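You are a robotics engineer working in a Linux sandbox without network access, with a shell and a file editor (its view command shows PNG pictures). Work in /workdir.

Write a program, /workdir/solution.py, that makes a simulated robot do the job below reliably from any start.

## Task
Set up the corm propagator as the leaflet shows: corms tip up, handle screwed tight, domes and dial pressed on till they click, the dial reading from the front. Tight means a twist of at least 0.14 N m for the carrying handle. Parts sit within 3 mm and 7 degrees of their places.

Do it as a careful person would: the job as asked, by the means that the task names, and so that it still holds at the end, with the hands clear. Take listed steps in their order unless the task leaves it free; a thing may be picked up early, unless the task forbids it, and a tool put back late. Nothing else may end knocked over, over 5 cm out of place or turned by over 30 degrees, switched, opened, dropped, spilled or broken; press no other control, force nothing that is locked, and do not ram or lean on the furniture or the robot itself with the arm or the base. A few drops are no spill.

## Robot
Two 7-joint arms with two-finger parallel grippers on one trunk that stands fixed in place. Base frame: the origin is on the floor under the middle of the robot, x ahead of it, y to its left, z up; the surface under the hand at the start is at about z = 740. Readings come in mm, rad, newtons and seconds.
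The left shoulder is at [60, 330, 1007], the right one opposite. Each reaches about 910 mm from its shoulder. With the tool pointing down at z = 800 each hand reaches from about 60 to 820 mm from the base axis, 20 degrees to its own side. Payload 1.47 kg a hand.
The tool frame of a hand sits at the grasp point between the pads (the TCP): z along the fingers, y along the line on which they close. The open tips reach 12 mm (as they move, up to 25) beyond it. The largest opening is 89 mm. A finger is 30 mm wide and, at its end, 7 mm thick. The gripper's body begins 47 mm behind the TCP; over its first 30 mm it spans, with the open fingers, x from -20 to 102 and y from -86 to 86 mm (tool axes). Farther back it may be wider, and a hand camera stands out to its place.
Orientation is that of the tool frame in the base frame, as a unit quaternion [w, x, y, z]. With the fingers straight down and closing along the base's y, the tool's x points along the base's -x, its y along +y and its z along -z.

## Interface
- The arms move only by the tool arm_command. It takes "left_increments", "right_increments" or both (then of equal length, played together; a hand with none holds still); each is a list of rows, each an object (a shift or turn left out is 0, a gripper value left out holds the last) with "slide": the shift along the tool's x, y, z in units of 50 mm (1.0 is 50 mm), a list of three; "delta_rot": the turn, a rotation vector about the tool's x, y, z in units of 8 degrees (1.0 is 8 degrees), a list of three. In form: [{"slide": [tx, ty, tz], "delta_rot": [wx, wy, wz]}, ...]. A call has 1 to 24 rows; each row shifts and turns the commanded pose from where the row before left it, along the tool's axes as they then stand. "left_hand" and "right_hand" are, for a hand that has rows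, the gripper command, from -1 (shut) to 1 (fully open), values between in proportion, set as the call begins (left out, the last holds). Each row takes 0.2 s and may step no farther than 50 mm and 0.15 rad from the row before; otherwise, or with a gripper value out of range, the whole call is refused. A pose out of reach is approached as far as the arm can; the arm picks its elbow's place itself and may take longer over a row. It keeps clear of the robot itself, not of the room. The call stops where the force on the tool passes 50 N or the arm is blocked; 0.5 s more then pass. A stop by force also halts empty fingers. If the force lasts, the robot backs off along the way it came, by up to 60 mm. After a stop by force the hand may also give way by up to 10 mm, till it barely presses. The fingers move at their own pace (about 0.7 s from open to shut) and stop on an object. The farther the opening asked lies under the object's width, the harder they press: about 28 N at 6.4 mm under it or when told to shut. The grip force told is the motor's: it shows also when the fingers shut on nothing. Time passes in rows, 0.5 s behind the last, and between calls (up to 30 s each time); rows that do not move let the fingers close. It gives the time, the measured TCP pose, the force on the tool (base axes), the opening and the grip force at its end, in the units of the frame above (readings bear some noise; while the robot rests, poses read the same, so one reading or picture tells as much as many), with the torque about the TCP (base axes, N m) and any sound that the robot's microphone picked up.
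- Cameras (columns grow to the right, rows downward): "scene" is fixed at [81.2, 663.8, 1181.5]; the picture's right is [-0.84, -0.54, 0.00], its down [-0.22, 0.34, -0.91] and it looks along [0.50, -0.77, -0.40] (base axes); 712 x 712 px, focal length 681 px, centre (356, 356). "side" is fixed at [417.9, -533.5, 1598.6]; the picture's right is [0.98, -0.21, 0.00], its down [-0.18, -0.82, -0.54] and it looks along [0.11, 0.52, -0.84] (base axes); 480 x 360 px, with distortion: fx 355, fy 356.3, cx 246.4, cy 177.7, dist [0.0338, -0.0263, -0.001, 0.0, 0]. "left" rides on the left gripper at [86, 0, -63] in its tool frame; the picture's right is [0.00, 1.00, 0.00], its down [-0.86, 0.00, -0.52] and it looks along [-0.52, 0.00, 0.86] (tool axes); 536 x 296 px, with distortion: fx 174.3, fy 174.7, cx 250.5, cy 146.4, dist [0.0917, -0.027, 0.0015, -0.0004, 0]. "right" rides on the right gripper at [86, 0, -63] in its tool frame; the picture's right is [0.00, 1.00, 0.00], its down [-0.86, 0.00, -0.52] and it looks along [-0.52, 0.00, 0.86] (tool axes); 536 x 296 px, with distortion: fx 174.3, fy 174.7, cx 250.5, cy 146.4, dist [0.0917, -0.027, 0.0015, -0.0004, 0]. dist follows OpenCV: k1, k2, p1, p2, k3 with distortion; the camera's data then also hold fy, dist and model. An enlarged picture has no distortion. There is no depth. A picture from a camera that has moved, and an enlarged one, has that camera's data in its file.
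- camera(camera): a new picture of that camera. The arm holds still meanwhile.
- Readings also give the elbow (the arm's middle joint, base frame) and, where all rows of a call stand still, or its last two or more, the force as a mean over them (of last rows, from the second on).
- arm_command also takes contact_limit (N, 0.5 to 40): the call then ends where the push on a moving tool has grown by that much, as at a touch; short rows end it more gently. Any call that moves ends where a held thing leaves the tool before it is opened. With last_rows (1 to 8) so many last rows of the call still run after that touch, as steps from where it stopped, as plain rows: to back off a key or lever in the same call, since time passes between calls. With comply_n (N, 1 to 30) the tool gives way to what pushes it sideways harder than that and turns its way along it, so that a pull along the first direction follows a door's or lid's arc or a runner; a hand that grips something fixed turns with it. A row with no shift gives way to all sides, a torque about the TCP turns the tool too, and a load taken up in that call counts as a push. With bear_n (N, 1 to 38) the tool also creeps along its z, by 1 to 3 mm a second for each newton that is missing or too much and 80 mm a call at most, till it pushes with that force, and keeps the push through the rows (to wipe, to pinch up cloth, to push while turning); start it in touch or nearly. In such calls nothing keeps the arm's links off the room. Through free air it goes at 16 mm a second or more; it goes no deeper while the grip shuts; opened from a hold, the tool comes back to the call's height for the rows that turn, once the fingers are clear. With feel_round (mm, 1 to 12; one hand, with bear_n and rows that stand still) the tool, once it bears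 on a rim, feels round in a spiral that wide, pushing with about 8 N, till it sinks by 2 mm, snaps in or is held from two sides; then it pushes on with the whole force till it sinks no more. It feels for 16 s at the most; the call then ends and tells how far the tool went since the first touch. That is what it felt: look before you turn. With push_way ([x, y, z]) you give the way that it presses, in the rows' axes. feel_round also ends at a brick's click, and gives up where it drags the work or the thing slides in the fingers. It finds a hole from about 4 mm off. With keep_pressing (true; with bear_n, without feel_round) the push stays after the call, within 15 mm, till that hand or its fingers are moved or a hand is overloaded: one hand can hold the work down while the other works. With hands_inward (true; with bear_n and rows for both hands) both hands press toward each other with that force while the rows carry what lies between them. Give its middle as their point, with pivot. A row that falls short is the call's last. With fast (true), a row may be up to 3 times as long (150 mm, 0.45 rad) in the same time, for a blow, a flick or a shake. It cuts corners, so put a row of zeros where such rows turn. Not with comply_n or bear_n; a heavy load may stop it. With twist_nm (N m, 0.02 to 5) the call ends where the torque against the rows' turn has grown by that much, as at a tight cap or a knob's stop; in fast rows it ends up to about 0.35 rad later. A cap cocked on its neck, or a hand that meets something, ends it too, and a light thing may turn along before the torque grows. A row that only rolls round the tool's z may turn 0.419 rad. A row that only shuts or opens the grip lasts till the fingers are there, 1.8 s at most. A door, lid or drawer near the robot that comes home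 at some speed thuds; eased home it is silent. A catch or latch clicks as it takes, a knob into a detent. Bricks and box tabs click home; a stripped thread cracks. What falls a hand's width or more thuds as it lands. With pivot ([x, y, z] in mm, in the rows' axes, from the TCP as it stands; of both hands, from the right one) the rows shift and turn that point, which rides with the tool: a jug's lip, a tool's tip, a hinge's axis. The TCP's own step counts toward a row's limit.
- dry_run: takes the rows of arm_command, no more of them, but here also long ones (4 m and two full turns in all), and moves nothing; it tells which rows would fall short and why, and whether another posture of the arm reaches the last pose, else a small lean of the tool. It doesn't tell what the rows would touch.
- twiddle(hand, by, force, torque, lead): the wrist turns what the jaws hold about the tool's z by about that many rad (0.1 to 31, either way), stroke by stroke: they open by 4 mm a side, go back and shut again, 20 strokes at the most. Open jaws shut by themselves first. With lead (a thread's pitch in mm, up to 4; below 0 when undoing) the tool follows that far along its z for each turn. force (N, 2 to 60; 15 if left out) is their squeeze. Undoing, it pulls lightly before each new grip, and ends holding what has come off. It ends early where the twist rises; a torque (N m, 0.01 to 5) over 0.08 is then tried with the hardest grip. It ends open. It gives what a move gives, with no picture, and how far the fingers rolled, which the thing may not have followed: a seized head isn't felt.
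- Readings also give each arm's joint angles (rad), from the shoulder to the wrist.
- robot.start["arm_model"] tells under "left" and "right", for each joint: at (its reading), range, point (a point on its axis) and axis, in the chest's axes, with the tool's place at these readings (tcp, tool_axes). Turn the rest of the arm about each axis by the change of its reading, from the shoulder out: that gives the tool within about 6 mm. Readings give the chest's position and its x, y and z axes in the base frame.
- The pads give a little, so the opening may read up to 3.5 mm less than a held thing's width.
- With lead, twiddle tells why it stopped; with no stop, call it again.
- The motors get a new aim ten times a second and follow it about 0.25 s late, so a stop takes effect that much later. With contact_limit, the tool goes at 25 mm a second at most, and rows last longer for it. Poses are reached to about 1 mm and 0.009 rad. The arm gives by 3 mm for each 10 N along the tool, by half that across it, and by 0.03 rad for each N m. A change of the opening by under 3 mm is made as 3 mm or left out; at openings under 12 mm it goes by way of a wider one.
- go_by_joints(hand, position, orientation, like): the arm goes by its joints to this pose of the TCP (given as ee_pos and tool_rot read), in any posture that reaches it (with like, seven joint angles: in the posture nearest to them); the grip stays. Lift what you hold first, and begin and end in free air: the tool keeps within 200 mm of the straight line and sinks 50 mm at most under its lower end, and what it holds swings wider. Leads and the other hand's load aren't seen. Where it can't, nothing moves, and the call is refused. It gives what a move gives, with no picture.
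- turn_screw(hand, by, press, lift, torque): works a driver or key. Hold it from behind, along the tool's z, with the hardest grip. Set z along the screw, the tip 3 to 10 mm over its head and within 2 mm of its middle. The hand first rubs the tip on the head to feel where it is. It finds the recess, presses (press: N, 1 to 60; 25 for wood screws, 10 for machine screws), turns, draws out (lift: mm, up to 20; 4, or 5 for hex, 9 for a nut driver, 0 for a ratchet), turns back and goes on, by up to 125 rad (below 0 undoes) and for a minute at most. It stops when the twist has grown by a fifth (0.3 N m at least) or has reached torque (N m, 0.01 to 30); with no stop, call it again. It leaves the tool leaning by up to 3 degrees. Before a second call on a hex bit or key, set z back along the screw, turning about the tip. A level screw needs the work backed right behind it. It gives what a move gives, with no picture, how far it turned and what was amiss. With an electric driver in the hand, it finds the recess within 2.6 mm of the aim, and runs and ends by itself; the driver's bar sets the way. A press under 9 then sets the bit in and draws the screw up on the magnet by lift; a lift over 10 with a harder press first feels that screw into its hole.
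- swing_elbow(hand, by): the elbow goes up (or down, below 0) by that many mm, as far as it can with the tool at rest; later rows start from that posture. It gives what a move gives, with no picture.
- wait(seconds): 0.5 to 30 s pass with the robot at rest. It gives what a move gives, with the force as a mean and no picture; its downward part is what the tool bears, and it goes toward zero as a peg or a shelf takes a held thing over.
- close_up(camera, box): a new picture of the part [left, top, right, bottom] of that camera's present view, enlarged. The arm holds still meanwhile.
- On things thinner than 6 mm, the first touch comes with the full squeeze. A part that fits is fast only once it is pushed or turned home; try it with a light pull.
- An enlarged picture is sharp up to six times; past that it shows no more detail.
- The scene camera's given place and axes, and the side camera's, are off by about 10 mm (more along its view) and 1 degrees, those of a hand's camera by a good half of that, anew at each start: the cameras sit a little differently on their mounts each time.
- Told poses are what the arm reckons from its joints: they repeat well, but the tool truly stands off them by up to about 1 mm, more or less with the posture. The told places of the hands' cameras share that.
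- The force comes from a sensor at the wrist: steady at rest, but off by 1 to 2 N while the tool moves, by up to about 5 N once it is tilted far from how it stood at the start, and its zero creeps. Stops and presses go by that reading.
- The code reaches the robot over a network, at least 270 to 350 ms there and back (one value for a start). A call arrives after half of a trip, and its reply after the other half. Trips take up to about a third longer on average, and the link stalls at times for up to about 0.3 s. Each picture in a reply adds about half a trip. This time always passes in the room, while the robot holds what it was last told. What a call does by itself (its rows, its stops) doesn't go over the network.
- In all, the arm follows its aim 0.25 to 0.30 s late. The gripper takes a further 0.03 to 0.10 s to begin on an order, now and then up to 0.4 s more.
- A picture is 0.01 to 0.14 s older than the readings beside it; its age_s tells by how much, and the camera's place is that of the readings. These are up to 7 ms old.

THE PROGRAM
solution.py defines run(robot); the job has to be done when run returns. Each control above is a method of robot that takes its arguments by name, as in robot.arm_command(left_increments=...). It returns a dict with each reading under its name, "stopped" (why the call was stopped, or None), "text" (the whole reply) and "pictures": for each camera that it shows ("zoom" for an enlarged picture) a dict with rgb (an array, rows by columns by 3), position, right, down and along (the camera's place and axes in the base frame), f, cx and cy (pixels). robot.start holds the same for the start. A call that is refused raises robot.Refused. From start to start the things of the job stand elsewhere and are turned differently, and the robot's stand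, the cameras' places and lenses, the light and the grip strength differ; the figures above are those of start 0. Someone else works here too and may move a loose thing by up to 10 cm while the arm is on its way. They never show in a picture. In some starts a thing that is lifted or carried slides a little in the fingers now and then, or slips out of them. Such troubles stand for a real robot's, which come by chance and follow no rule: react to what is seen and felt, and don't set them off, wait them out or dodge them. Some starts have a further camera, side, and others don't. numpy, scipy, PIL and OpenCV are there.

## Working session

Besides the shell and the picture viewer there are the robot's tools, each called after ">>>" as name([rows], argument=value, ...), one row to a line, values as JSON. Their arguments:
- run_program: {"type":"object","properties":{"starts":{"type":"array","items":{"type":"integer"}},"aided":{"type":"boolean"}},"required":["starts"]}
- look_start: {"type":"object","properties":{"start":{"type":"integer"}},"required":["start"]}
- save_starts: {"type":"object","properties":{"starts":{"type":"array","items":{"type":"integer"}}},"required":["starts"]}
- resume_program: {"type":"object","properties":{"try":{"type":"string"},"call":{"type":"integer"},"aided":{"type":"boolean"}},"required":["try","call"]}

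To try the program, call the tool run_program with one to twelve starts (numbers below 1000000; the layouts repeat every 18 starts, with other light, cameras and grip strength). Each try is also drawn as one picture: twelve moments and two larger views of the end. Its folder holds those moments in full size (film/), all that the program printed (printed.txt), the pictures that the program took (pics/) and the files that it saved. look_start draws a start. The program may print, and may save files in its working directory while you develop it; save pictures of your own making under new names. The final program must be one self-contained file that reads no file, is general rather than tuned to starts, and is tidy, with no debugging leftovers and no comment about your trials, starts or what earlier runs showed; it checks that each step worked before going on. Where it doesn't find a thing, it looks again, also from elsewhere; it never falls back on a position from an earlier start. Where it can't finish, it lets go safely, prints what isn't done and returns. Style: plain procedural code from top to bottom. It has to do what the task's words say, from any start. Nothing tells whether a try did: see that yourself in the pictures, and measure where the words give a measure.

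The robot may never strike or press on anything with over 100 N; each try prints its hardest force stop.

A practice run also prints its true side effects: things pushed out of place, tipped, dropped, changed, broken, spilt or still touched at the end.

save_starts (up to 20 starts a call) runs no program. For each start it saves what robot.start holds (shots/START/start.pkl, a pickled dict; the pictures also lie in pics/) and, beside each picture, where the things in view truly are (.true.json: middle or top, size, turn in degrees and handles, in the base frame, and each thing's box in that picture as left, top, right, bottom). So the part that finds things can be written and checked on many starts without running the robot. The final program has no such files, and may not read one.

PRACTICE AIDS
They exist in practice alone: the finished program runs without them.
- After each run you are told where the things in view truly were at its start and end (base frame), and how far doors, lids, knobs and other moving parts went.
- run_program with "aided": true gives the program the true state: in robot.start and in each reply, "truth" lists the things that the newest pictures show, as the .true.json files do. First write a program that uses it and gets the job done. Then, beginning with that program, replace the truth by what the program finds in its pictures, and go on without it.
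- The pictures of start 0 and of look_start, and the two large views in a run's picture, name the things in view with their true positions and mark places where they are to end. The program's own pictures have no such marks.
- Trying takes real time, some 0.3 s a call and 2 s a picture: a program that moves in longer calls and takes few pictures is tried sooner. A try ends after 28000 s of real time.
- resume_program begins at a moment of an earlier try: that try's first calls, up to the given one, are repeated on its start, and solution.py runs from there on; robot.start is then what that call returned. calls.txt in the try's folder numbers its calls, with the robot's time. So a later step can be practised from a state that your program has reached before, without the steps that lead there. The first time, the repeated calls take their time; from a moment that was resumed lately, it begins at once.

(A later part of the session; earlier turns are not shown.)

```bash
cd /workdir; cat p3_move.py p4_plan.py
```

```text
# ---------------------------------------------------------------- arms
def orient(yaw, tilt):
    """Tool pointing down, its camera side turned away from 'yaw', its fingers leant toward it by 'tilt'."""
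    return Rot.from_euler("ZY", [yaw, -tilt], degrees=True).as_matrix() @ np.diag([-1.0, 1.0, -1.0])


def shoulder(hand):
    return np.array([60.0, 330.0 * SIDE[hand], 1007.0])


def heading(hand, p):
    return np.degrees(np.arctan2(p[1] - shoulder(hand)[1], p[0] - shoulder(hand)[0]))


def wrist_yaw(hand, p, yaw):
    """The same yaw, give or take whole turns, as the wrist would reach it at p."""
    middle = heading(hand, p) + 180 * SIDE[hand]
    return middle + wrap(yaw - middle)


def stretch(hand, p, R):
    """How far upper arm and forearm have to span for this pose; they can span 648 mm."""
    way = shoulder(hand) - p + 269 * R[:, 2]
    along = way @ R[:, 2]
    return np.hypot(along, np.linalg.norm(way - along * R[:, 2]) - 76)


def within_reach(hand, p, R, span=635):
    p = np.array(p, float)
    for _ in range(200):
        if stretch(hand, p, R) > span:
            p[:2] += 2 * unit((shoulder(hand) - p)[:2])
    return p


def note(reply):
    for hand, arm in ARMS.items():
        w, x, y, z = reply[hand + "_tool_rot"]
        arm.update(p=np.array(reply[hand + "_ee_pos"], float), R=Rot.from_quat([x, y, z, w]).as_matrix(),
                   gap=reply[hand + "_finger_gap"], force=np.array(reply[hand + "_ft_force"], float),
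                   joints=reply[hand + "_joint angles"])
    STATE["reply"] = reply
    trace(reply)  #dbg
    return reply


def take_aim_from_reading(hand):
    arm = ARMS[hand]
    yaw = np.degrees(np.arctan2(-arm["R"][0, 1], arm["R"][1, 1]))
    rough = heading(hand, arm["p"]) + SIDE[hand] * (np.degrees(arm["joints"][6]) + 180)
    rough = arm.get("yaw", rough) if abs(wrap(yaw - arm.get("yaw", yaw))) < 5 else rough
    z = turn(-yaw) @ arm["R"][:, 2]
    arm.update(aim=arm["p"].copy(), aim_R=arm["R"].copy(), yaw=rough + wrap(yaw - rough),
               tilt=np.degrees(np.arctan2(z[0], -z[2])))


def lost(hand):
    """Whether a part that was held has left the fingers."""
    return "held" in ARMS[hand] and ARMS[hand]["gap"] < 1.5


def follow(hand, poses, gap=None, step=45.0, **options):
    """Leads the hand in straight lines through poses (x, y, z, yaw, tilt)."""
    arm = ARMS[hand]
    way = [np.r_[arm["aim"], arm["yaw"], arm["tilt"]]]
    for pose in poses:
        change = pose - way[-1]
        count = np.ceil(max(1, np.linalg.norm(change[:3]) / step, np.linalg.norm(change[3:]) / 7.5))
        way += list(np.linspace(way[-1], pose, int(count) + 1)[1:])
    rows, p, R = [], arm["aim"], arm["aim_R"]
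    for pose in way[1:]:
        rotation = Rot.from_matrix(R.T @ orient(*pose[3:])).as_rotvec(degrees=True)
        rows.append({"slide": ((pose[:3] - p) @ R / 50).tolist(), "delta_rot": (rotation / 8).tolist()})
        p, R = pose[:3], orient(*pose[3:])
    rows += [{}, {}]
    if gap is not None:
        options[hand + "_hand"] = float(np.clip(2 * gap / OPEN - 1, -1, 1))
    for first in range(0, len(rows), 24):
        reply = note(STATE["robot"].arm_command(**{hand + "_increments": rows[first:first + 24]}, **options))
        if reply["stopped"] or "out of reach" in reply["text"] or lost(hand):
            take_aim_from_reading(hand)
            return reply
    arm.update(aim=p, aim_R=R, yaw=way[-1][3], tilt=way[-1][4])
    if "bear_n" in options:
        take_aim_from_reading(hand)
    return reply


def move(hand, p=None, yaw=None, tilt=None, gap=None, **options):
    """Goes straight to a pose; what is left out stays as it is."""
    arm = ARMS[hand]
    pose = np.r_[arm["aim"] if p is None else p, arm["yaw"] if yaw is None else yaw, arm["tilt"] if tilt is None else tilt]
    return follow(hand, [pose], gap, **options)


def swing(hand, p, yaw, tilt):
    """Goes by the joints to a pose high over the table and ends with the elbow up, if the arm can."""
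    side, ahead = SIDE[hand], heading(hand, p)
    like = [np.radians(-side * ahead), 0, 0, 1.9, 0, 1.3, np.radians(side * (yaw - ahead) - 180)]
    x, y, z, w = Rot.from_matrix(orient(yaw, tilt)).as_quat()
    try:
        note(STATE["robot"].go_by_joints(hand=hand, position=p.tolist(), orientation=[w, x, y, z], like=like))
    except STATE["robot"].Refused as e:
        print("SWING REFUSED", hand, p.round(), yaw, tilt, ARMS[hand]["p"], ARMS[hand]["joints"], e)  #dbg
        return
    ARMS[hand].pop("yaw")
    take_aim_from_reading(hand)
    st(hand, "swing %s" % (ARMS[hand]["p"] - p).round(1))  #dbg


def settle(hand, p, point=(0, 0, 0), **options):
    """Brings a point of the tool to p, and trims the aim till the readings show it there."""
    arm = ARMS[hand]
    for attempt in range(5):
        miss = p - to_world(arm, point)
        if attempt and np.linalg.norm(miss * (1, 1, 0.5)) < 0.3 + 0.1 * attempt:
            break
        aim = p - arm["aim_R"] @ point
        if attempt:
            arm["aim"] = aim - miss * (1.0 if attempt == 1 else 0.7)
        if move(hand, aim, **options)["stopped"]:
            return False
    return True


def tool(hand):
    return {"kind": "hand", "p": ARMS[hand]["p"], "R": ARMS[hand]["R"], "gap": ARMS[hand]["gap"]}


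def hand_view(hand, view):
    """A view from a hand's camera, set where the calibration says the camera really sits."""
    arm = ARMS[hand]
    return dict(view, p=to_world(arm, arm["mount"]["p"]), R=arm["R"] @ arm["mount"]["R"],
                hands=[tool(hand)], white=arm["white"])


def ball(p, size):
    return p + size / 2 * unit(np.indices((3, 3, 3)).reshape(3, -1).T - 1.0)


def look(hand, P):
    """An enlarged picture that takes in these points."""
    lens = hand_view(hand, ARMS[hand]["lens"])
    frame = np.array(lens["rgb"].shape[1::-1])
    uv = np.clip(project(lens, P), 0, frame)
    half = frame * np.clip((np.ptp(uv, axis=0) / frame).max(), 1 / 6, 0.98) / 2
    middle = np.clip((uv.min(0) + uv.max(0)) / 2, half, frame - half)
    reply = STATE["robot"].close_up(camera=hand, box=np.r_[middle - half, middle + half].tolist())
    DBG["truth"] = reply.get("truth")  #dbg
    return hand_view(hand, make_view(reply["pictures"]["zoom"]))


def begin(robot):
    if RESUME: return restore(robot, RESUME)  #dbg
    STATE["robot"] = robot
    note(robot.start)
    for hand, arm in ARMS.items():
        take_aim_from_reading(hand)
        lens = make_view(robot.start["pictures"][hand])
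        arm.update(lens=lens, white=np.ones(3), mount={"p": to_local(arm, lens["p"]), "R": arm["R"].T @ lens["R"]})


# ---------------------------------------------------------------- keeping clear
# The hand camera's line of sight to the grip while the hand hovers, in the tool frame.
SIGHT = np.linspace((86, 0, -88), (35, 0, -15), 10)


def seated():
    return [placed(STATE["base"], part) for part in STATE["seated"]]


def loose():
    return sum(STATE["loose"].values(), [])


def carried(hand):
    return placed(ARMS[hand], ARMS[hand]["held"])


def columns(but=None):
    """All that stands on the table as upright cylinders (x, y, top, radius), except at one spot.
    The first one is for the leaflet behind the trays."""
    found = [(STATE["leaflet"] + 9000, 0, 1100, 9000)]
    for thing in list(STATE["trays"].values()) + STATE["stands"] + loose() + ([STATE["base"]] + seated() if STATE["base"] else []):
        found += [tuple(to_world(thing, c[:3])) + (c[3],) for c in COLUMNS[thing["kind"]]]
    found = np.array(found)
    return found if but is None else found[np.linalg.norm(found[:, :2] - but[:2], axis=1) > 17]


def hand_points(gap, held=None):
    """Points all over the gripper and what it holds, in the tool frame."""
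    points = []
    for middle, half in hand_boxes(gap):
        ticks = [np.linspace(-h, h, int(h / 5) + 2) for h in half[:2]] + [[half[2], max(-half[2], half[2] - 20)]]
        points.append(middle + np.stack(np.meshgrid(*ticks), -1).reshape(-1, 3))
    for x, y, top, radius in COLUMNS[held["kind"]] if held else []:
        points += [to_world(held, disc(z, radius, 12) + (x, y, 0)) for z in (0, top)]
    return np.vstack(points)


def gaps(points, p, R, things):
    """How far each point of the hand lies beside each of the columns near it, and how far over it."""
    things = things[np.linalg.norm(things[:, :2] - p[:2], axis=1) - things[:, 3] < 230]
    P = (points @ R.T + p)[:, None]
    return np.hypot(P[..., 0] - things[:, 0], P[..., 1] - things[:, 1]) - things[:, 3], P[..., 2] - things[:, 2]


def clearance(points, p, R, things):
    return np.min(np.maximum(*gaps(points, p, R, things)), initial=99)


def shaft(hand, p, yaw, tilt, z):
    """Poses straight up from p to the height z, drawn toward the shoulder where the arm falls short."""
    heights = np.linspace(p[2], z, int(abs(z - p[2]) / 25) + 2)
    return [np.r_[within_reach(hand, np.r_[p[:2], h], orient(yaw, tilt), 641), yaw, tilt] for h in heights]


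def rise(hand, by, **options):
    arm = ARMS[hand]
    return follow(hand, shaft(hand, arm["aim"], arm["yaw"], arm["tilt"], arm["aim"][2] + by)[1:], **options)


def route(hand, end, points):
    """Poses across to the end pose that run no higher than it takes to clear everything.
    A held part goes round high things rather than over them, and keeps off the table's edge."""
    arm, things, ways = ARMS[hand], columns(), []
    start = np.r_[arm["aim"], arm["yaw"], arm["tilt"]]
    level, length = max(start[2], end[2]), np.linalg.norm((end - start)[:2])
    for detour in range(-150, 151, 30) if arm.get("held") and length > 150 else [0]:
        share = np.linspace(0, 1, int(max((length + abs(detour)) / 20, np.abs(end - start)[3:].max() / 7)) + 2)[:, None]
        way = start + share * (end - start)
        way[:, :3] += detour * np.minimum(1, 2 - 4 * abs(share - 0.5)) * unit(np.cross(UP, (end - start)[:3]))
        for pose in way:
            beside, over = gaps(points, pose[:3], orient(*pose[3:]), things)
            pose[2] = max(level, min(pose[2] + 12 - np.min(over[beside < 12], initial=99), HIGH))
        z = ndimage.maximum_filter1d(way[:, 2], 3)
        way[:, 2] = np.minimum(np.maximum.accumulate(z), np.maximum.accumulate(z[::-1])[::-1])
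        reached = np.array([np.r_[within_reach(hand, pose[:3], orient(*pose[3:]), 641), pose[3:]] for pose in way])
        risk = way[:, 2] + 0.6 * np.maximum(STATE["edge"] + 130 - way[:, 0], 0)
        ways.append((risk.mean() + abs(detour) * (0.05 + np.abs(reached - way).max()), reached))
    return min(ways, key=lambda way: way[0])[1]


def travel(hand, p, yaw, tilt, gap=None):
    """Goes up, across and down to a pose; an empty hand goes far ways by its joints.
    Tells whether it got there, with what it held."""
    arm, p = ARMS[hand], np.array(p, float)
    yaw, held = wrist_yaw(hand, p, yaw), arm.get("held")
    if np.linalg.norm(np.r_[p - arm["aim"], yaw - arm["yaw"], tilt - arm["tilt"]]) < 8:
        return not move(hand, p, yaw, tilt, gap)["stopped"] and not lost(hand)
    if not held and (abs(yaw - arm["yaw"]) > 60 or np.linalg.norm((p - arm["aim"])[:2]) > 200 or abs(arm["joints"][2]) > 0.8):
        high = HIGH + 130 * ("held" in ARMS[OTHER[hand]])
        if arm["aim"][2] < high - 1 and rise(hand, high - arm["aim"][2])["stopped"]:
            return False
        swing(hand, within_reach(hand, np.r_[p[:2], max(p[2], high)], orient(yaw, tilt)), yaw, tilt)
    across = route(hand, np.r_[p, yaw, tilt], hand_points(max(arm["gap"], gap or 0), held))
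    if held: print("route", across[::3, :3].round().astype(int).tolist())  #dbg
    up = shaft(hand, arm["aim"], arm["yaw"], arm["tilt"], across[0, 2])
    down = shaft(hand, p, yaw, tilt, across[-1, 2])[::-1]
    for poses, opening in ((up[1:], None), (across[1:], gap), (down[1:], None)):
        if opening or np.linalg.norm(poses[-1] - np.r_[arm["aim"], arm["yaw"], arm["tilt"]]) > 0.5:
            reply = follow(hand, poses, opening, step=25 if held else 45)
            st(hand, "travel")  #dbg
            if reply["stopped"] or lost(hand):
                return False
    return True


def park(hand):
    p = np.array([460, 430 * SIDE[hand], 1020.0])
    if np.linalg.norm(ARMS[hand]["p"] - p) > 20:
        travel(hand, p, 45 * SIDE[hand], 0)


def use(hand):
    """Makes room for this hand, unless the other one holds a part out to it."""
    if "held" not in ARMS[OTHER[hand]]:
        park(OTHER[hand])


def grip_point(thing, yaw, tilt):
    """Where the TCP goes to hold a thing that stands upright."""
    tips, width, _ = GRIPS[thing["kind"]]
    lean = np.sin(np.radians(tilt))
    return thing["p"] + turn(yaw) @ (20 * lean, 0, tips + 15 * abs(lean)) - tip_z(width) * orient(yaw, tilt)[:, 2]


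def strain(hand, p, yaw, tilt):
    """How near a pose is to the limits of the arm and its wrist; 99 if it is beyond them."""
    span = stretch(hand, p + 45 * UP, orient(yaw, tilt))
    roll = SIDE[hand] * (wrist_yaw(hand, p, yaw) - heading(hand, p)) - 180
    if span > 640 or abs(roll) > 165:
        return 99
    return 0.25 * max(span - 605, 0) + 0.2 * max(abs(roll) - 155, 0) + 0.01 * (roll + 180)


def comfort(hand, thing, yaw, tilt, points, things):
    """How good a pose for taking or leaving a thing is; below -50 it can't be used."""
    p, R = grip_point(thing, yaw, tilt), orient(yaw, tilt)
    if strain(hand, p, yaw, tilt) == 99:
        return -99
    space = clearance(points, p, R, things)
    blind = 0.4 * np.clip(12 - clearance(SIGHT, p, R, things), 0, 20)
    return min(space, 14) - strain(hand, p, yaw, tilt) - blind - 99 * (space < 1.5)


def plan(parts, goal):
    """The hand, part, yaw, tilt and yaw at the goal that make the easiest move there."""
    kind, best = goal["kind"], (-50, None)
    points, at_goal = hand_points(GRIPS[kind][2]), columns(goal["p"])
    for hand in ARMS:
        for tilt in [0] if kind == "handle" else [0, 5, -5, 10, -10, 15, -15, 20, -20, 25, -25, 30, -30]:
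            if 28 - 0.5 * abs(tilt) < best[0]:
                break
            yaws = yaw_of(goal["R"]) + np.arange(0, 360, 180 if kind == "label" else 10)
            if kind == "handle":
                yaws = np.array([heading(hand, goal["p"]) - 22])
            ends = np.array([comfort(hand, goal, yaw, tilt, points, at_goal) for yaw in yaws])
            for part in parts if ends.max() > -50 else []:
                at_part = columns(part["p"])
                own = yaw_of(part["R"]) + np.arange(0, 360, 180 if kind == "label" else 10)
                starts = np.array([comfort(hand, part, yaw, tilt, points, at_part) for yaw in own])
                score = starts[:, None] + ends - 0.5 * abs(tilt) - 99 * (kind == "dial" and 1 - np.eye(36))
                i, j = np.unravel_index(score.argmax(), score.shape)
                if score[i, j] > best[0]:
                    best = (score[i, j], (hand, part, own[i], tilt, yaws[j]))
    print("plan", kind, round(best[0], 1), best[1] and (best[1][0], best[1][1]["p"].round(), np.round(best[1][2:])))  #dbg
    return best[1]
```

```bash
cd /workdir; cat p5_look.py p6_base.py p8_run.py
```

```text
# ---------------------------------------------------------------- looking round
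KIT = {"brown tray": {"cup": 4, "dark corm": 2, "pale corm": 2},
       "purple tray": {"dial": 1, "handle": 1, "dome": 4, "white label": 2, "black label": 2}}
NEAR_HAND = {"brown tray": "left", "purple tray": "right"}
LEAST_SCORE = {"cup": 0.45, "dial": 0.55, "handle": 0.4, "dome": 0.48, "corm": 0.27, "label": 0.2}
# Turn of the hand, and how far it stands back and up, for a first look and for further ones.
VIEWPOINTS = [(20, 110, 255), (50, 110, 255), (25, 60, 215), (80, 100, 290)]


def look_from(hand, target, aside, back, height, tilt=12):
    yaw, held = heading(hand, target) + SIDE[hand] * aside, ARMS[hand].get("held")
    tilt = ARMS[hand]["tilt"] if held else tilt
    p = within_reach(hand, target + turn(yaw) @ (-back, 0, height), orient(yaw, tilt), 625)
    travel(hand, p, yaw, tilt, None if held else OPEN)


def match_fingers(hand, picture):
    """Shifts the camera's mount till the fingers are where the picture shows them; tells if they match."""
    arm, origin = ARMS[hand], dict(picture["hands"][0], p=np.zeros(3), R=np.eye(3))
    view, E = dict(picture, **arm["mount"]), outline(origin, None)[::2]
    shifts = 2.0 * (np.indices((17, 17, 33)).reshape(3, -1).T - (8, 8, 16)) @ view["R"].T
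    score = edge_score(view, evidence(view, view["f"] / 100)[0], shifts[:, None] + E[:, :3], E[:, 3:6])
    fingers = max((fit(dict(origin, p=shift), [view], (8, 8, 8, 0, 0, 0.7), (4, 2.5, 1.5, 0.8))
                   for shift in shifts[np.argsort(-score)[:10]]), key=lambda f: f["match"])
    if fingers["match"] > 0.8:
        arm["mount"] = {"p": to_local(fingers, view["p"]), "R": fingers["R"].T @ view["R"]}
    show("fingers", dict(picture, **arm["mount"]), [dict(origin, match=fingers["match"])]); print(hand, "mount", arm["mount"]["p"].round(2), "%.2f" % fingers["match"])  #dbg
    return fingers["match"] > 0.8


def fit_base(base, view, spread, reaches):
    """Fits the base together with the parts that sit on it."""
    held = [carried(hand) for hand in ARMS if ARMS[hand].get("held")]
    base = fit(dict(base, parts=STATE["seated"]), [view], spread, reaches, held)
    return dict(base, R=turn(yaw_of(base["R"])))


def spot_base(view, middle, half):
    """The base, if the picture shows it within 'half' of 'middle'."""
    found = search(view, "base", np.r_[middle[:2], TABLE], (half, half), 6, [turn(a) for a in range(0, 360, 5)], 3)
    fits = [fit_base(base, view, (10, 10, 3, 0, 0, 5), (7, 4, 2.5, 1.5)) for base in found]
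    base = max(fits, key=lambda b: b["match"] * b["score"])
    show("spot", view, [base]); print("spot", [(round(float(b["score"]), 2), round(b["match"], 2)) for b in fits], fmt(base))  #dbg
    return base if base["match"] > 0.55 and base["score"] > 0.25 else None


def calibrate(hand):
    """Finds out how the hand's camera sits: its place from the fingers, its lean from the level base."""
    arm, middle = ARMS[hand], np.array([640, 30, TABLE])
    for aside, _, _ in VIEWPOINTS:
        pictures = []
        for back, height in ((260, 300), (150, 290)):
            look_from(hand, middle, aside, back, height, 0)
            pictures.append(look(hand, to_world(arm, ball(0, 105))))
        fingers = dict(pictures[0], rgb=np.max([view["rgb"] for view in pictures], 0))
        if not match_fingers(hand, fingers):
            continue
        base = spot_base(look(hand, ball(middle, 500)), middle, 220)
        if not base:
            continue
        look_from(hand, base["p"], aside, 50, 190, 5)
        view = look(hand, to_world(base, rectangle((0, -15, 25), 115, 90)[:, :3]))
        for reaches in ((7, 4, 2.5, 1.5, 1), (3, 1.5, 1), (1.5, 1)):
            base = fit(base, [view], (10, 10, 10, 1, 1, 3), reaches)
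            level = Rot.align_vectors([UP], [base["R"][:, 2]])[0].as_matrix()
            arm["mount"]["R"] = arm["R"].T @ level @ view["R"]
            match_fingers(hand, fingers)
            before, view = view, hand_view(hand, view)
            base = dict(base, p=to_world(view, to_local(before, base["p"])), R=view["R"] @ before["R"].T @ base["R"])
        show("cal", view, [base]); print("cal", fmt(base))  #dbg
        if base["match"] > 0.7:
            uv = project(view, to_world(base, disc(PLATE, 78, 60)))
            white = np.median([sample(view["rgb"][..., k], uv[in_picture(view, uv)]) for k in range(3)], 1)
            arm["white"] = white / white.mean()
            STATE["base"] = dict(base, R=turn(yaw_of(base["R"])))
            return
    raise RuntimeError("the base wasn't found, or the %s camera couldn't be set by it" % hand)


def find_tray(name):
    hand = NEAR_HAND[name]
    middle = np.array([STATE["base"]["p"][0] - 30, STATE["base"]["p"][1] + 290 * SIDE[hand], TABLE])
    for aside, _, _ in VIEWPOINTS:
        look_from(hand, middle, aside, 130, 310, 0)
        view = look(hand, ball(middle, 600))
        tray = search(view, name, middle, (160, 140), 6, [turn(a) for a in range(-24, 25, 4)], 1)[0]
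        tray = fit(tray, [view], (10, 10, 0, 0, 0, 5), (8, 5, 3, 2))
        show("tray", view, [tray]); print(name, fmt(tray), tray["score"], table_edge(view, tray))  #dbg
        if tray["score"] > 0.5 and tray["match"] > 0.6:
            STATE["trays"][name], STATE["edge"] = tray, min(STATE["edge"], table_edge(view, tray))
            STATE["leaflet"] = max(tray["p"][0] for tray in STATE["trays"].values()) + TRAY[0] + 25
            return
    raise RuntimeError("the %s wasn't found" % name)


def survey(tray_name, viewpoint):
    """Looks over a tray and notes the loose parts that stand there."""
    hand, tray = NEAR_HAND[tray_name], STATE["trays"][tray_name]
    use(hand)
    look_from(hand, tray["p"], *viewpoint)
    half = np.add(TRAY, -10 if viewpoint == VIEWPOINTS[0] else 60)
    view = look(hand, to_world(tray, [(i * half[0], j * half[1], z) for i, j in CORNERS for z in (0, 50)]))
    wanted = {name: count - sum(part["name"] == name for part in STATE["seated"]) for name, count in KIT[tray_name].items()}
    guesses, found = [], []
    for name in filter(wanted.get, wanted):
        turns = [turn(90 + a) for a in ((-20, 0, 20) if "label" in name else (0,))]
        guesses += search(view, name, tray["p"] + 4 * UP, half + 5, 3, turns, wanted[name] + 3)
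    for part in sorted(guesses, key=lambda guess: -guess["score"]):
        if not wanted[part["name"]] or part["score"] < LEAST_SCORE[part["kind"]]:
            continue
        sight = part["p"] + 15 * UP + np.arange(-150, 150, 4)[:, None] * unit(part["p"] + 15 * UP - view["p"])
        part = fit(part, [view], (4, 4, 0, 0, 0, 10 * (part["kind"] == "label")), (3, 2, 1.5))
        if part["match"] > 0.4 and all(distance(other, sight).min() > 1 for other in found + seated()):
            found.append(read_dial(view, part) if part["kind"] == "dial" else part)
            wanted[part["name"]] -= 1
    show("survey", view, found)  #dbg
    print("    missing", {k: v for k, v in wanted.items() if v}) if any(wanted.values()) else 0  #dbg
    print("    weak", [(p["name"], p["p"].round().tolist(), round(float(p["score"]), 2)) for p in found if p["score"] < 1.2 * LEAST_SCORE[p["kind"]]]) if any(p["score"] < 1.2 * LEAST_SCORE[p["kind"]] for p in found) else 0  #dbg
    for part in STATE["loose"].get(tray_name, []):
        if wanted[part["name"]] and all(np.linalg.norm(part["p"] - other["p"]) > 15 for other in found):
            found.append(dict(part, unseen=True))
    STATE["loose"][tray_name] = found


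def find_base(hand):
    """Looks for the base again, round where it was last seen."""
    use(hand)
    for aside, _, _ in VIEWPOINTS:
        look_from(hand, STATE["base"]["p"], aside, 60, 260, 5)
        view = look(hand, ball(STATE["base"]["p"], 380))
        base = fit_base(STATE["base"], view, (10, 10, 0.5, 0, 0, 5), (7, 4, 2.5, 1.5))
        show("refind", view, [base]); print("refind", fmt(base))  #dbg
        base = base if base["match"] > 0.75 else spot_base(view, STATE["base"]["p"], 130)
        if base:
            STATE["base"] = base
            return
    raise RuntimeError("the base wasn't found again")


# ---------------------------------------------------------------- setting the base straight
def base_at(middle, yaw):
    """The base with the middle of its plate at that spot."""
    return {"kind": "base", "p": np.r_[middle[:2], TABLE] + turn(yaw) @ (0, 15, 0), "R": turn(yaw)}


def way_home():
    """Poses that lead the base, between the trays, to the table's edge with its front toward the robot."""
    base, trays = STATE["base"], STATE["trays"].values()
    edge = max(STATE["edge"], 350)
    ys = np.arange(*sorted(tray["p"][1] for tray in trays), 2)

    def space(P):
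        return min(distance(tray, P).min() for tray in trays)

    plate = rectangle((0, -15, 2), 120, 97.5, step=15)[:, :3]
    x = max(edge + 106, min(edge + 175, 560))
    spare = np.array([space(to_world(base_at((x, y), -90), plate)) for y in ys])
    home = (x, min(ys[spare >= min(spare.max(), 14)], key=abs), -90)
    yaw = -90 + wrap(yaw_of(base["R"]) + 90)
    stops = [np.r_[to_world(base, (0, -15, 0))[:2], yaw], home]
    if abs(yaw + 90) > 12:
        spot = max(((x, y) for x in edge + np.arange(130, 200, 10) for y in ys), key=lambda q: space(np.r_[q, TABLE + 8]))
        stops[1:1] = [spot + (yaw,), spot + (-90,)]
        print("turning room", space(np.r_[spot, TABLE + 8]) - 153)  #dbg
    way = [stops[0]]
    for a, b in zip(np.array(stops), np.array(stops[1:])):
        way += list(np.linspace(a, b, int(np.linalg.norm((b - a) * (1, 1, 2)) / 12) + 2)[1:])
    return np.array(way)


def slot_grip(pose, slot, flip, tilt):
    """TCP and yaw for holding the base by a label slot; pose is the plate's middle and its yaw."""
    yaw = pose[2] + flip
    return grip_point({"kind": "slot", "p": to_world(base_at(pose, pose[2]), slot)}, yaw, tilt), yaw


def drag_base():
    """Slides the base home, as far as one grip on a label slot will do. Tells whether it was home already."""
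    way = way_home()
    print("base from", way[0].round(1), "to", way[-1].round(1), len(way))  #dbg
    if all(np.abs(way[-1] - way[0]) < (10, 10, 5)):
        return True
    options, points = [], hand_points(GRIPS["slot"][2])
    for hand in ARMS:
        for slot in SLOTS:
            for flip, tilt in [(f, t) for f in (0, 180) for t in (0, 15, -15)]:
                grips = [slot_grip(pose, slot, flip, tilt) for pose in way]
                whole = wrist_yaw(hand, *grips[0]) - grips[0][1]
                spans = [stretch(hand, p + 40 * UP, orient(yaw, tilt)) for p, yaw in grips]
                rolls = [abs(yaw + whole - heading(hand, p) - 180 * SIDE[hand]) for p, yaw in grips]
                count = int(np.argmax(np.r_[(np.array(spans) > 635) | (np.array(rolls) > 162), True]))
                things = columns(to_world(STATE["base"], slot))
                if count > 1 and clearance(points, grips[0][0], orient(grips[0][1], tilt), things) > 4:
                    options.append((count - max(spans[:count]) / 1000 - abs(tilt) / 20, count, hand, slot, flip, tilt))
    if not options:
        raise RuntimeError("the base is out of reach")
    _, count, hand, slot, flip, tilt = max(options, key=lambda option: option[0])
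    print("drag", count, hand, slot, flip, tilt)  #dbg
    arm = ARMS[hand]
    use(hand)
    p, yaw = slot_grip(way[0], slot, flip, tilt)
    travel(hand, p + 45 * UP, yaw, tilt, GRIPS["slot"][2])
    if see_base(hand, to_world(STATE["base"], slot)):
        start = np.r_[to_world(STATE["base"], (0, -15, 0))[:2], way[0, 2] + wrap(yaw_of(STATE["base"]["R"]) - way[0, 2])]
        p, yaw = slot_grip(start, slot, flip, tilt)
        whole = wrist_yaw(hand, p, yaw) - yaw
        move(hand, p + 25 * UP, yaw + whole)
        if not move(hand, p, step=4, contact_limit=6)["stopped"]:
            move(hand, gap=0)
            st(hand, "slot shut")  #dbg
            if abs(arm["gap"] - GRIPS["slot"][1]) < 2.5:
                grips = [slot_grip(pose, slot, flip, tilt) for pose in way[1:count]]
                leads = np.clip(np.diff(way[:count, 2]), -5, 5)  # the slot twists a little in the fingers
                follow(hand, [np.r_[p, yaw + whole + lead, tilt] for (p, yaw), lead in zip(grips, leads)])
                st(hand, "dragged")  #dbg
                STATE["base"] = base_at(way[count - 1], way[count - 1, 2])
        move(hand, gap=GRIPS["slot"][2])
        rise(hand, 40)
    find_base(hand)
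    return False


def see_base(hand, spot):
    """Takes a close look at the base round a spot, and tells whether it is about where it was."""
    view = look(hand, ball(spot, 160))
    base = fit_base(STATE["base"], view, (4, 4, 0.7, 0, 0, 1.5), (5, 3, 2, 1.2, 0.8))
    show("base", view, [base], [carried(hand)] if ARMS[hand].get("held") else []); print("see", fmt(base), "moved", (base["p"] - STATE["base"]["p"]).round(1))  #dbg
    if base["match"] > 0.65:
        STATE["base"] = base
    return base["match"] > 0.65


# ---------------------------------------------------------------- the job
def set_base():
    for _ in range(6):
        if drag_base():
            return
    raise RuntimeError("the base couldn't be set straight")


def seats():
    """The leaflet's parts and their seats in order: the back row first, and first the side far from the tray."""
    from_left, from_right = (3, 2, 1, 0), (2, 3, 0, 1)
    steps = ([("handle", PLATE * UP), ("dial", DIAL_RING)] + [("cup", RINGS[i]) for i in from_left]
             + [("dark corm" if RINGS[i][0] < 0 else "pale corm", RINGS[i] + 25 * UP) for i in from_left]
             + [("dome", RINGS[i] + 30 * UP) for i in from_right]
             + [("black label" if SLOTS[i][0] < 0 else "white label", SLOTS[i]) for i in from_right])
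    return [{"name": name, "kind": name.split()[-1], "p": p, "R": np.eye(3), "tries": 0} for name, p in steps]


def is_seated(kind, spot):
    return any(part["kind"] == kind and np.allclose(part["p"][:2], spot[:2]) for part in STATE["seated"])


def fetch(seat):
    """Takes a part for the seat from its tray. Tells the hand that has it and its yaw for the seat, or None."""
    name = seat["name"]
    tray = next(tray for tray in KIT if name in KIT[tray])
    for viewpoint in VIEWPOINTS[:1] + VIEWPOINTS:
        survey(tray, viewpoint)
        parts = [part for part in loose() if part["name"] == name and not part.get("unseen")]
        choice = plan(parts, placed(STATE["base"], seat))
        if choice and pick(*choice[:4]):
            return choice[0], choice[4]
    seat["astray"] = STATE["trays"][tray]["p"]
    STATE["loose"][tray] = [part for part in STATE["loose"][tray] if part["name"] != name]
    return None


def check_corms():
    """Looks at the corms that stand open in their cups, and takes the first one that has been knocked off the list."""
    for seat in [seat for seat in STATE["seated"] if seat["kind"] == "corm" and not is_seated("dome", seat["p"])]:
        goal = placed(STATE["base"], seat)
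        hand = hand_for(goal["p"])
        use(hand)
        look_from(hand, goal["p"], 20, 0, 130, 0)
        if not in_seat(hand, seat):
            STATE["seated"] = [other for other in STATE["seated"] if other is not seat]
            part = see_stray(hand, goal)
            if not part or not sits_like(part, goal):
                seat["astray"] = goal["p"]
                return
            STATE["seated"].append(seat)


def fit_part(seat):
    """Makes one try at filling a seat, and tells whether it worked. A part that gets away is noted as astray."""
    print("=====", seat["name"], seat["p"], STATE["reply"]["time_s"])  #dbg
    if "astray" in seat:
        part = find_stray(seat["name"], seat["astray"])
        if seat["kind"] in ("cup", "corm", "label") and sits_like(part, placed(STATE["base"], seat)):
            return True
        taken = recover(part, seat)
    else:
        taken = fetch(seat)
    if not taken:
        return False
    hand, yaw = taken
    dev_drop(hand, seat, yaw)  #dbg
    if not insert(hand, seat, yaw):
        print("LOST" if lost(hand) else "PUT BACK", seat["name"], carried(hand)["p"].round())  #dbg
        seat["tries"] += 2 * holding(hand)
        put_back(hand)
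        seat["astray"] = ARMS[hand]["p"]
        return False
    if seat["kind"] == "handle" and not tighten(hand):
        raise RuntimeError("the handle isn't tight")
    let_go(hand)
    seat["astray"] = ARMS[hand]["p"]
    return seat["kind"] == "handle" or in_seat(hand, seat) or seat["kind"] in ("dial", "dome")


def look_things_over():
    if RESUME: return  #dbg
    for hand in ARMS:
        park(hand)
    for name, hand in NEAR_HAND.items():
        use(hand)
        calibrate(hand)
        find_tray(name)
    for name in ("purple tray", "brown tray"):
        survey(name, VIEWPOINTS[0])
    set_base()


def build(todo):
    """Fills the seats in order. After a mishap, the corms are checked before the work goes on."""
    while True:
        seat = next((seat for seat in todo if not is_seated(seat["kind"], seat["p"])), None)
        if not seat:
            return
        seat["tries"] += 1
        if seat["tries"] > 8:
            raise RuntimeError("a %s couldn't be fitted" % seat["name"])
        if "astray" not in seat: checkpoint(str(len(STATE["seated"])))  #dbg
        if fit_part(seat):
            del seat["astray"]
            STATE["seated"].append(seat)
            if seat["kind"] == "handle":
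                find_base("right")
                set_base()
        if seat["tries"] > 1 or "astray" in seat:
            check_corms()


def run(robot):
    begin(robot)
    todo = seats()
    try:
        look_things_over()
        build(todo)
    except (RuntimeError, robot.Refused) as trouble:
        print("Stopped:", trouble)
        print("Not done:", ", ".join(seat["name"] for seat in todo if not is_seated(seat["kind"], seat["p"])))
    for hand in ARMS:
        if "held" in ARMS[hand]:
            put_back(hand)
    for hand in ARMS:
        park(hand)
```

```bash
cd /workdir; cat p7_parts.py
```

```text
# ---------------------------------------------------------------- taking and fitting a part
# How high over its seat a part's foot meets the mouth of the seat, and under what height it is surely inside.
MOUTHS = {"handle": (12, 8.5), "dial": (6, 3.5), "cup": (11, 5.5), "corm": (8, 4), "dome": (6, 3.5), "label": (16, 8)}
# Where to try a seat, one after the other: along the pads and across them.
TRIES = [(0, 0), (0, 0), (1.2, 0), (-1.2, 0), (0, 1), (0, -1), (2.5, 0), (-2.5, 0), (4, 0), (-4, 0)]


def extent(part, margin):
    """Points round a part, to aim a picture by."""
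    return ball(middle_of(part), max(height(part["kind"]), 45) + margin)


def holding(hand):
    return "held" in ARMS[hand] and not lost(hand)


def turn_between(part, goal):
    """The turn that a keyed part needs to stand like the goal."""
    angle = yaw_of(goal["R"]) - yaw_of(part["R"])
    return {"dial": wrap(angle), "label": wrap(2 * angle) / 2}.get(part["kind"], 0)


def see_part(hand, part, others):
    """A loose part as a close look shows it, or None if it isn't there."""
    view, spread = look(hand, extent(part, 35)), (3, 3, 0.1, 0, 0, 8 * (part["kind"] == "label"))
    for stand in (STANDS.get(part["kind"], []), []):
        fits = [fit(dict(part, p=p, parts=stand), [view], spread, (4, 2.5, 1.5, 0.8), others)
                for p in part["p"] + np.r_[disc(0, 4, 4), [(0, 0, 0)]]]
        seen = dict(max(fits, key=lambda one: one["match"]), parts=[])
        score = search(view, part["name"], seen["p"], (0, 0), 2, [seen["R"]], 1)[0]["score"]
        show("hover", view, [dict(seen, parts=stand)], others); print("hover", part["name"], "%.2f" % score, fmt(seen), "moved", (seen["p"] - part["p"]).round(1), true(seen))  #dbg
        if seen["match"] > 0.62 and score > 0.6 * LEAST_SCORE[part["kind"]]:
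            return read_dial(view, seen) if part["kind"] == "dial" else seen
    return None


def grasp(hand, part, p, width, spare=0):
    """Goes down to p, or till it touches within 'spare' of it, and tells whether the fingers shut on the part."""
    arm, opening = ARMS[hand], ARMS[hand]["gap"]
    settle(hand, p + 32 * UP)
    if move(hand, p, step=3 if spare else 4, contact_limit=4)["stopped"]:
        st(hand, "bumped %.1f" % (arm["p"][2] - p[2]))  #dbg
        if arm["p"][2] - p[2] > spare:
            rise(hand, 40)
            return False
        move(hand, arm["p"] + 0.4 * UP)
    move(hand, gap=0)
    st(hand, "shut")  #dbg
    if abs(arm["gap"] - width) > min(max(2.5, width / 10), width / 2):
        move(hand, gap=opening)
        rise(hand, 40, step=10)
        return False
    arm["held"] = dict(relative(arm, part), opening=opening)
    arm["held"]["p"][1] *= abs(arm["held"]["p"][1]) > 3
    return True


def pick(hand, part, yaw, tilt):
    """Takes up a loose part, if a close look finds it where it was seen."""
    arm, kind = ARMS[hand], part["kind"]
    others = [other for other in loose() + seated() if other is not part]
    use(hand)
    if not travel(hand, grip_point(part, yaw, tilt) + 40 * UP, yaw, tilt, GRIPS[kind][2]):
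        return False
    seen = see_part(hand, part, others)
    if not seen:
        return False
    yaw = arm["yaw"] + turn_between(part, seen)
    p = grip_point(seen, yaw, tilt)
    move(hand, p + 32 * UP, yaw)
    if not grasp(hand, seen, p, GRIPS[kind][1]):
        return False
    if kind == "label":
        arm["held"]["R"] = arm["R"].T @ turn(np.degrees(np.arctan2(-arm["R"][0, 1], arm["R"][1, 1])))
    arm["held"]["origin"] = (seen, yaw)
    STATE["loose"] = {tray: [other for other in parts if other is not part] for tray, parts in STATE["loose"].items()}
    STATE["stands"] += [placed(seen, stand) for stand in STANDS.get(kind, [])]
    rise(hand, 30, step=8)
    return True


def let_go(hand):
    move(hand, gap=ARMS[hand].pop("held")["opening"])
    rise(hand, 40, step=10)


def upright_tilt(hand):
    """The hand's tilt at which the held part stands upright."""
    axis = ARMS[hand]["held"]["R"][:, 2]
    return np.degrees(np.arctan2(-axis[0], -axis[2]))


def carry(hand, p, yaw):
    """Brings the held part upright with its foot to p, and tells whether it got there."""
    tilt = upright_tilt(hand)
    return holding(hand) and travel(hand, p - orient(yaw, tilt) @ ARMS[hand]["held"]["p"], yaw, tilt)


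def lower(hand, goal, height, limit):
    """Lowers the held part to that height over the goal, or till it meets something. Tells its height then."""
    arm = ARMS[hand]
    move(hand, arm["aim"] + (goal["p"][2] + height - carried(hand)["p"][2]) * UP, step=1.3, contact_limit=limit)
    st(hand, "lower %s" % (carried(hand)["p"] - goal["p"]).round(1))  #dbg
    return carried(hand)["p"][2] - goal["p"][2]


def put_down(hand):
    """Lays the held part on the clearest spot of a tray; one that hangs head down is laid on its side."""
    arm, things = ARMS[hand], columns()
    points, top = hand_points(arm["held"]["opening"], arm["held"]), -arm["held"]["R"][2, 2]
    tilt = upright_tilt(hand) if top > 0.8 else np.copysign(62, upright_tilt(hand)) * (top < -0.6)
    lowest = (points @ orient(0, tilt)[2]).min()
    poses = [(to_world(tray, (x, y, 16 - lowest)), yaw) for tray in STATE["trays"].values()
             for x in range(-90, 91, 30) for y in range(-75, 76, 30) for yaw in range(0, 360, 45)]

    def merit(pose):
        p, yaw = pose
        return min(clearance(points, p, orient(yaw, tilt), things), 25) - strain(hand, p, yaw, tilt)

    p, yaw = max(poses, key=merit)
    print("put down", p.round(), yaw, tilt, merit((p, yaw)))  #dbg
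    if travel(hand, p + 10 * UP, yaw, tilt):
        move(hand, p - 25 * UP, step=2, contact_limit=3)
        st(hand, "put down")  #dbg


def put_back(hand):
    """Sets the held part down where it stood, or else on a clear spot, and lets go."""
    origin, yaw = ARMS[hand]["held"].get("origin", (None, 0))
    if origin and carry(hand, origin["p"] + 30 * UP, yaw):
        settle(hand, origin["p"] + 24 * UP, ARMS[hand]["held"]["p"], contact_limit=4)
        lower(hand, origin, -4, 4)
    elif holding(hand):
        put_down(hand)
    let_go(hand)


def see_held(hand, view):
    """Notes where the held part is, if the picture shows that it has slid or turned between the pads."""
    arm, part = ARMS[hand], carried(hand)
    pads = to_world(arm, (tip_z(arm["gap"]) - 8) * UP)

    def merit(one):
        return one["match"] - 0.008 * np.linalg.norm(one["p"] - part["p"])

    def best(guesses, spread):
        return max((fit(guess, [view], spread, (3, 2, 1.2, 0.8), seated(), arm["R"], pads) for guess in guesses), key=merit)

    found = best([dict(part, p=part["p"] + slide * arm["R"][:, 2]) for slide in (0, -3, 3, -6, 6, 9)], (0.5, 0.5, 3, 1, 1, 0))
    if found["match"] < 0.8:
        E, edges, guesses = visible_edges(view, part, []), evidence(view, view["f"] / 130)[0], []
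        shifts = 1.5 * (np.indices((17, 1, 13)).reshape(3, -1).T - (8, 0, 4)) @ arm["R"].T + pads
        for lean in range(-21, 22, 3):
            R = Rot.from_rotvec(lean * arm["R"][:, 1], degrees=True).as_matrix()
            score = edge_score(view, edges, shifts[:, None] + (E[:, :3] - pads) @ R.T, E[:, 3:6] @ R.T)
            guesses.append(dict(part, p=shifts[score.argmax()] + R @ (part["p"] - pads), R=R @ part["R"]))
        turned = best(guesses, (2, 0.5, 2, 1, 3, 0))
        print("   wide", fmt(turned), ((turned["p"] - part["p"]) @ arm["R"]).round(1), "narrow %.2f" % found["match"])  #dbg
        found = turned if merit(turned) > merit(found) + 0.04 else found
    slid = found["match"] > 0.7 and found["count"] > 20 and np.linalg.norm(found["p"] - part["p"]) > 1.8
    print("carried", fmt(found), "SLID" * int(slid), ((found["p"] - part["p"]) @ arm["R"]).round(1), true(part)); DBG["held"] = found  #dbg
    if slid:
        arm["held"] = relative(arm, found)
    return slid


def see_seat(hand, seat):
    """Where the seat is now, by a close look from over it."""
    goal = placed(STATE["base"], seat)
    view = look(hand, np.r_[extent(carried(hand), 12), ball(goal["p"], 55)])
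    see_held(hand, view)
    cups = [cup for cup in seated() if cup["kind"] == "cup" and np.linalg.norm((cup["p"] - goal["p"])[:2]) < 10]
    holder = cups[0] if cups else dict(STATE["base"], parts=[])
    others = [other for other in seated() if not cups or np.linalg.norm((other["p"] - holder["p"])) > 1]
    near = fit(holder, [view], (1, 1, 0.2, 0, 0, 0), (2, 1.2, 0.8), others + [carried(hand)] + [STATE["base"]] * len(cups))
    print("near", fmt(near), "off", (near["p"] - holder["p"]).round(1), true(near)); show("seat", view, [DBG["held"], near])  #dbg
    goal["p"] += (near["p"] - holder["p"]) * (near["match"] > 0.5)
    goal["p"][2] = TABLE + seat["p"][2]
    return goal


def screw_in(hand, goal):
    """Starts the handle on its thread, with a new grip if it sits askew, and tells whether a light pull finds it caught."""
    arm = ARMS[hand]
    if abs(arm["held"]["p"][0]) > 1.5 or abs(upright_tilt(hand)) > 2:
        standing = dict(goal, p=np.r_[goal["p"][:2], carried(hand)["p"][2]])
        move(hand, arm["p"], gap=GRIPS["handle"][2])
        move(hand, grip_point(standing, 0, 0), tilt=0, step=4)
        move(hand, gap=0)
        st(hand, "regrip")  #dbg
        arm["held"].update(relative(arm, standing))
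    move(hand, yaw=arm["yaw"] - 300, bear_n=4, twist_nm=0.1)
    st(hand, "rolled %s" % (carried(hand)["p"] - goal["p"]).round(1))  #dbg
    caught = move(hand, arm["aim"] + 5 * UP, step=1, contact_limit=3)["stopped"]
    st(hand, "pulled")  #dbg
    return bool(caught) and holding(hand)


def tighten(hand):
    for _ in range(4):
        reply = note(STATE["robot"].twiddle(hand=hand, by=12, force=15, torque=0.22, lead=1.5))
        take_aim_from_reading(hand)
        st(hand, "twiddle")  #dbg
        if reply["stopped"]:
            return "rose to the torque" in reply["stopped"]
    return False


def push_home(hand, goal):
    """Lowers the held part into its seat and tells whether it went home."""
    kind = goal["kind"]
    mouth, inside = MOUTHS[kind]
    if not settle(hand, goal["p"] + (mouth + 5) * UP, ARMS[hand]["held"]["p"], contact_limit=4):
        return False
    height = lower(hand, goal, -7, 3)
    if height > 1.5 and kind != "handle":
        height = lower(hand, goal, -7, 7)
    if height > inside or not holding(hand):
        return False
    if kind == "handle":
        return screw_in(hand, goal)
    if kind in ("dial", "dome") and "snap" not in STATE["reply"]["text"]:
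        lower(hand, goal, -14, 26)
        return "snap" in STATE["reply"]["text"]
    return True


def insert(hand, seat, yaw):
    """Carries the held part to its seat and fits it there; where it meets the rim, it lifts and tries anew."""
    arm, kind = ARMS[hand], seat["kind"]
    hover = (45 if kind == "dome" else MOUTHS[kind][0] + 15) * UP
    for along, across in TRIES:
        for _ in range(3):
            spot = to_world(STATE["base"], seat["p"])
            if not carry(hand, spot + hover, yaw):
                return False
            if see_base(hand, spot):
                break
            find_base(hand)
        else:
            return False
        goal = see_seat(hand, seat)
        goal["p"] += turn(arm["yaw"]) @ (along, across, 0)
        carry(hand, goal["p"] + hover, arm["yaw"] + turn_between(carried(hand), goal))
        home = push_home(hand, goal)
        move(hand, arm["p"])
        if home:
            return True
        print("RETRY", seat["name"], along, across)  #dbg
        rise(hand, goal["p"][2] + hover[2] - carried(hand)["p"][2], step=5)
    return False


def sits_like(part, goal):
    """Whether a part is seen well within what is asked of its place."""
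    straight = lean_of(part["R"]) < 6 and abs(turn_between(part, goal)) < 6
    return straight and np.linalg.norm(middle_of(part) - middle_of(goal)) < 2.8


def in_seat(hand, seat):
    """Looks whether a part sits as it should."""
    goal = placed(STATE["base"], seat)
    view = look(hand, extent(goal, 25))
    others = [placed(STATE["base"], other) for other in STATE["seated"] if other is not seat] + [STATE["base"]]
    part = fit(goal, [view], (2, 2, 1, 2, 2, 2 * (seat["kind"] == "label")), (3, 2, 1.2, 0.8), others)
    part = read_dial(view, part) if seat["kind"] == "dial" else part
    show("done", view, [part], others); print("DONE", seat["name"], fmt(part), "off", (part["p"] - goal["p"]).round(1), "twist %.1f" % turn_between(part, goal), sits_like(part, goal), true(part))  #dbg
    return part["match"] > 0.5 and sits_like(part, goal)
```

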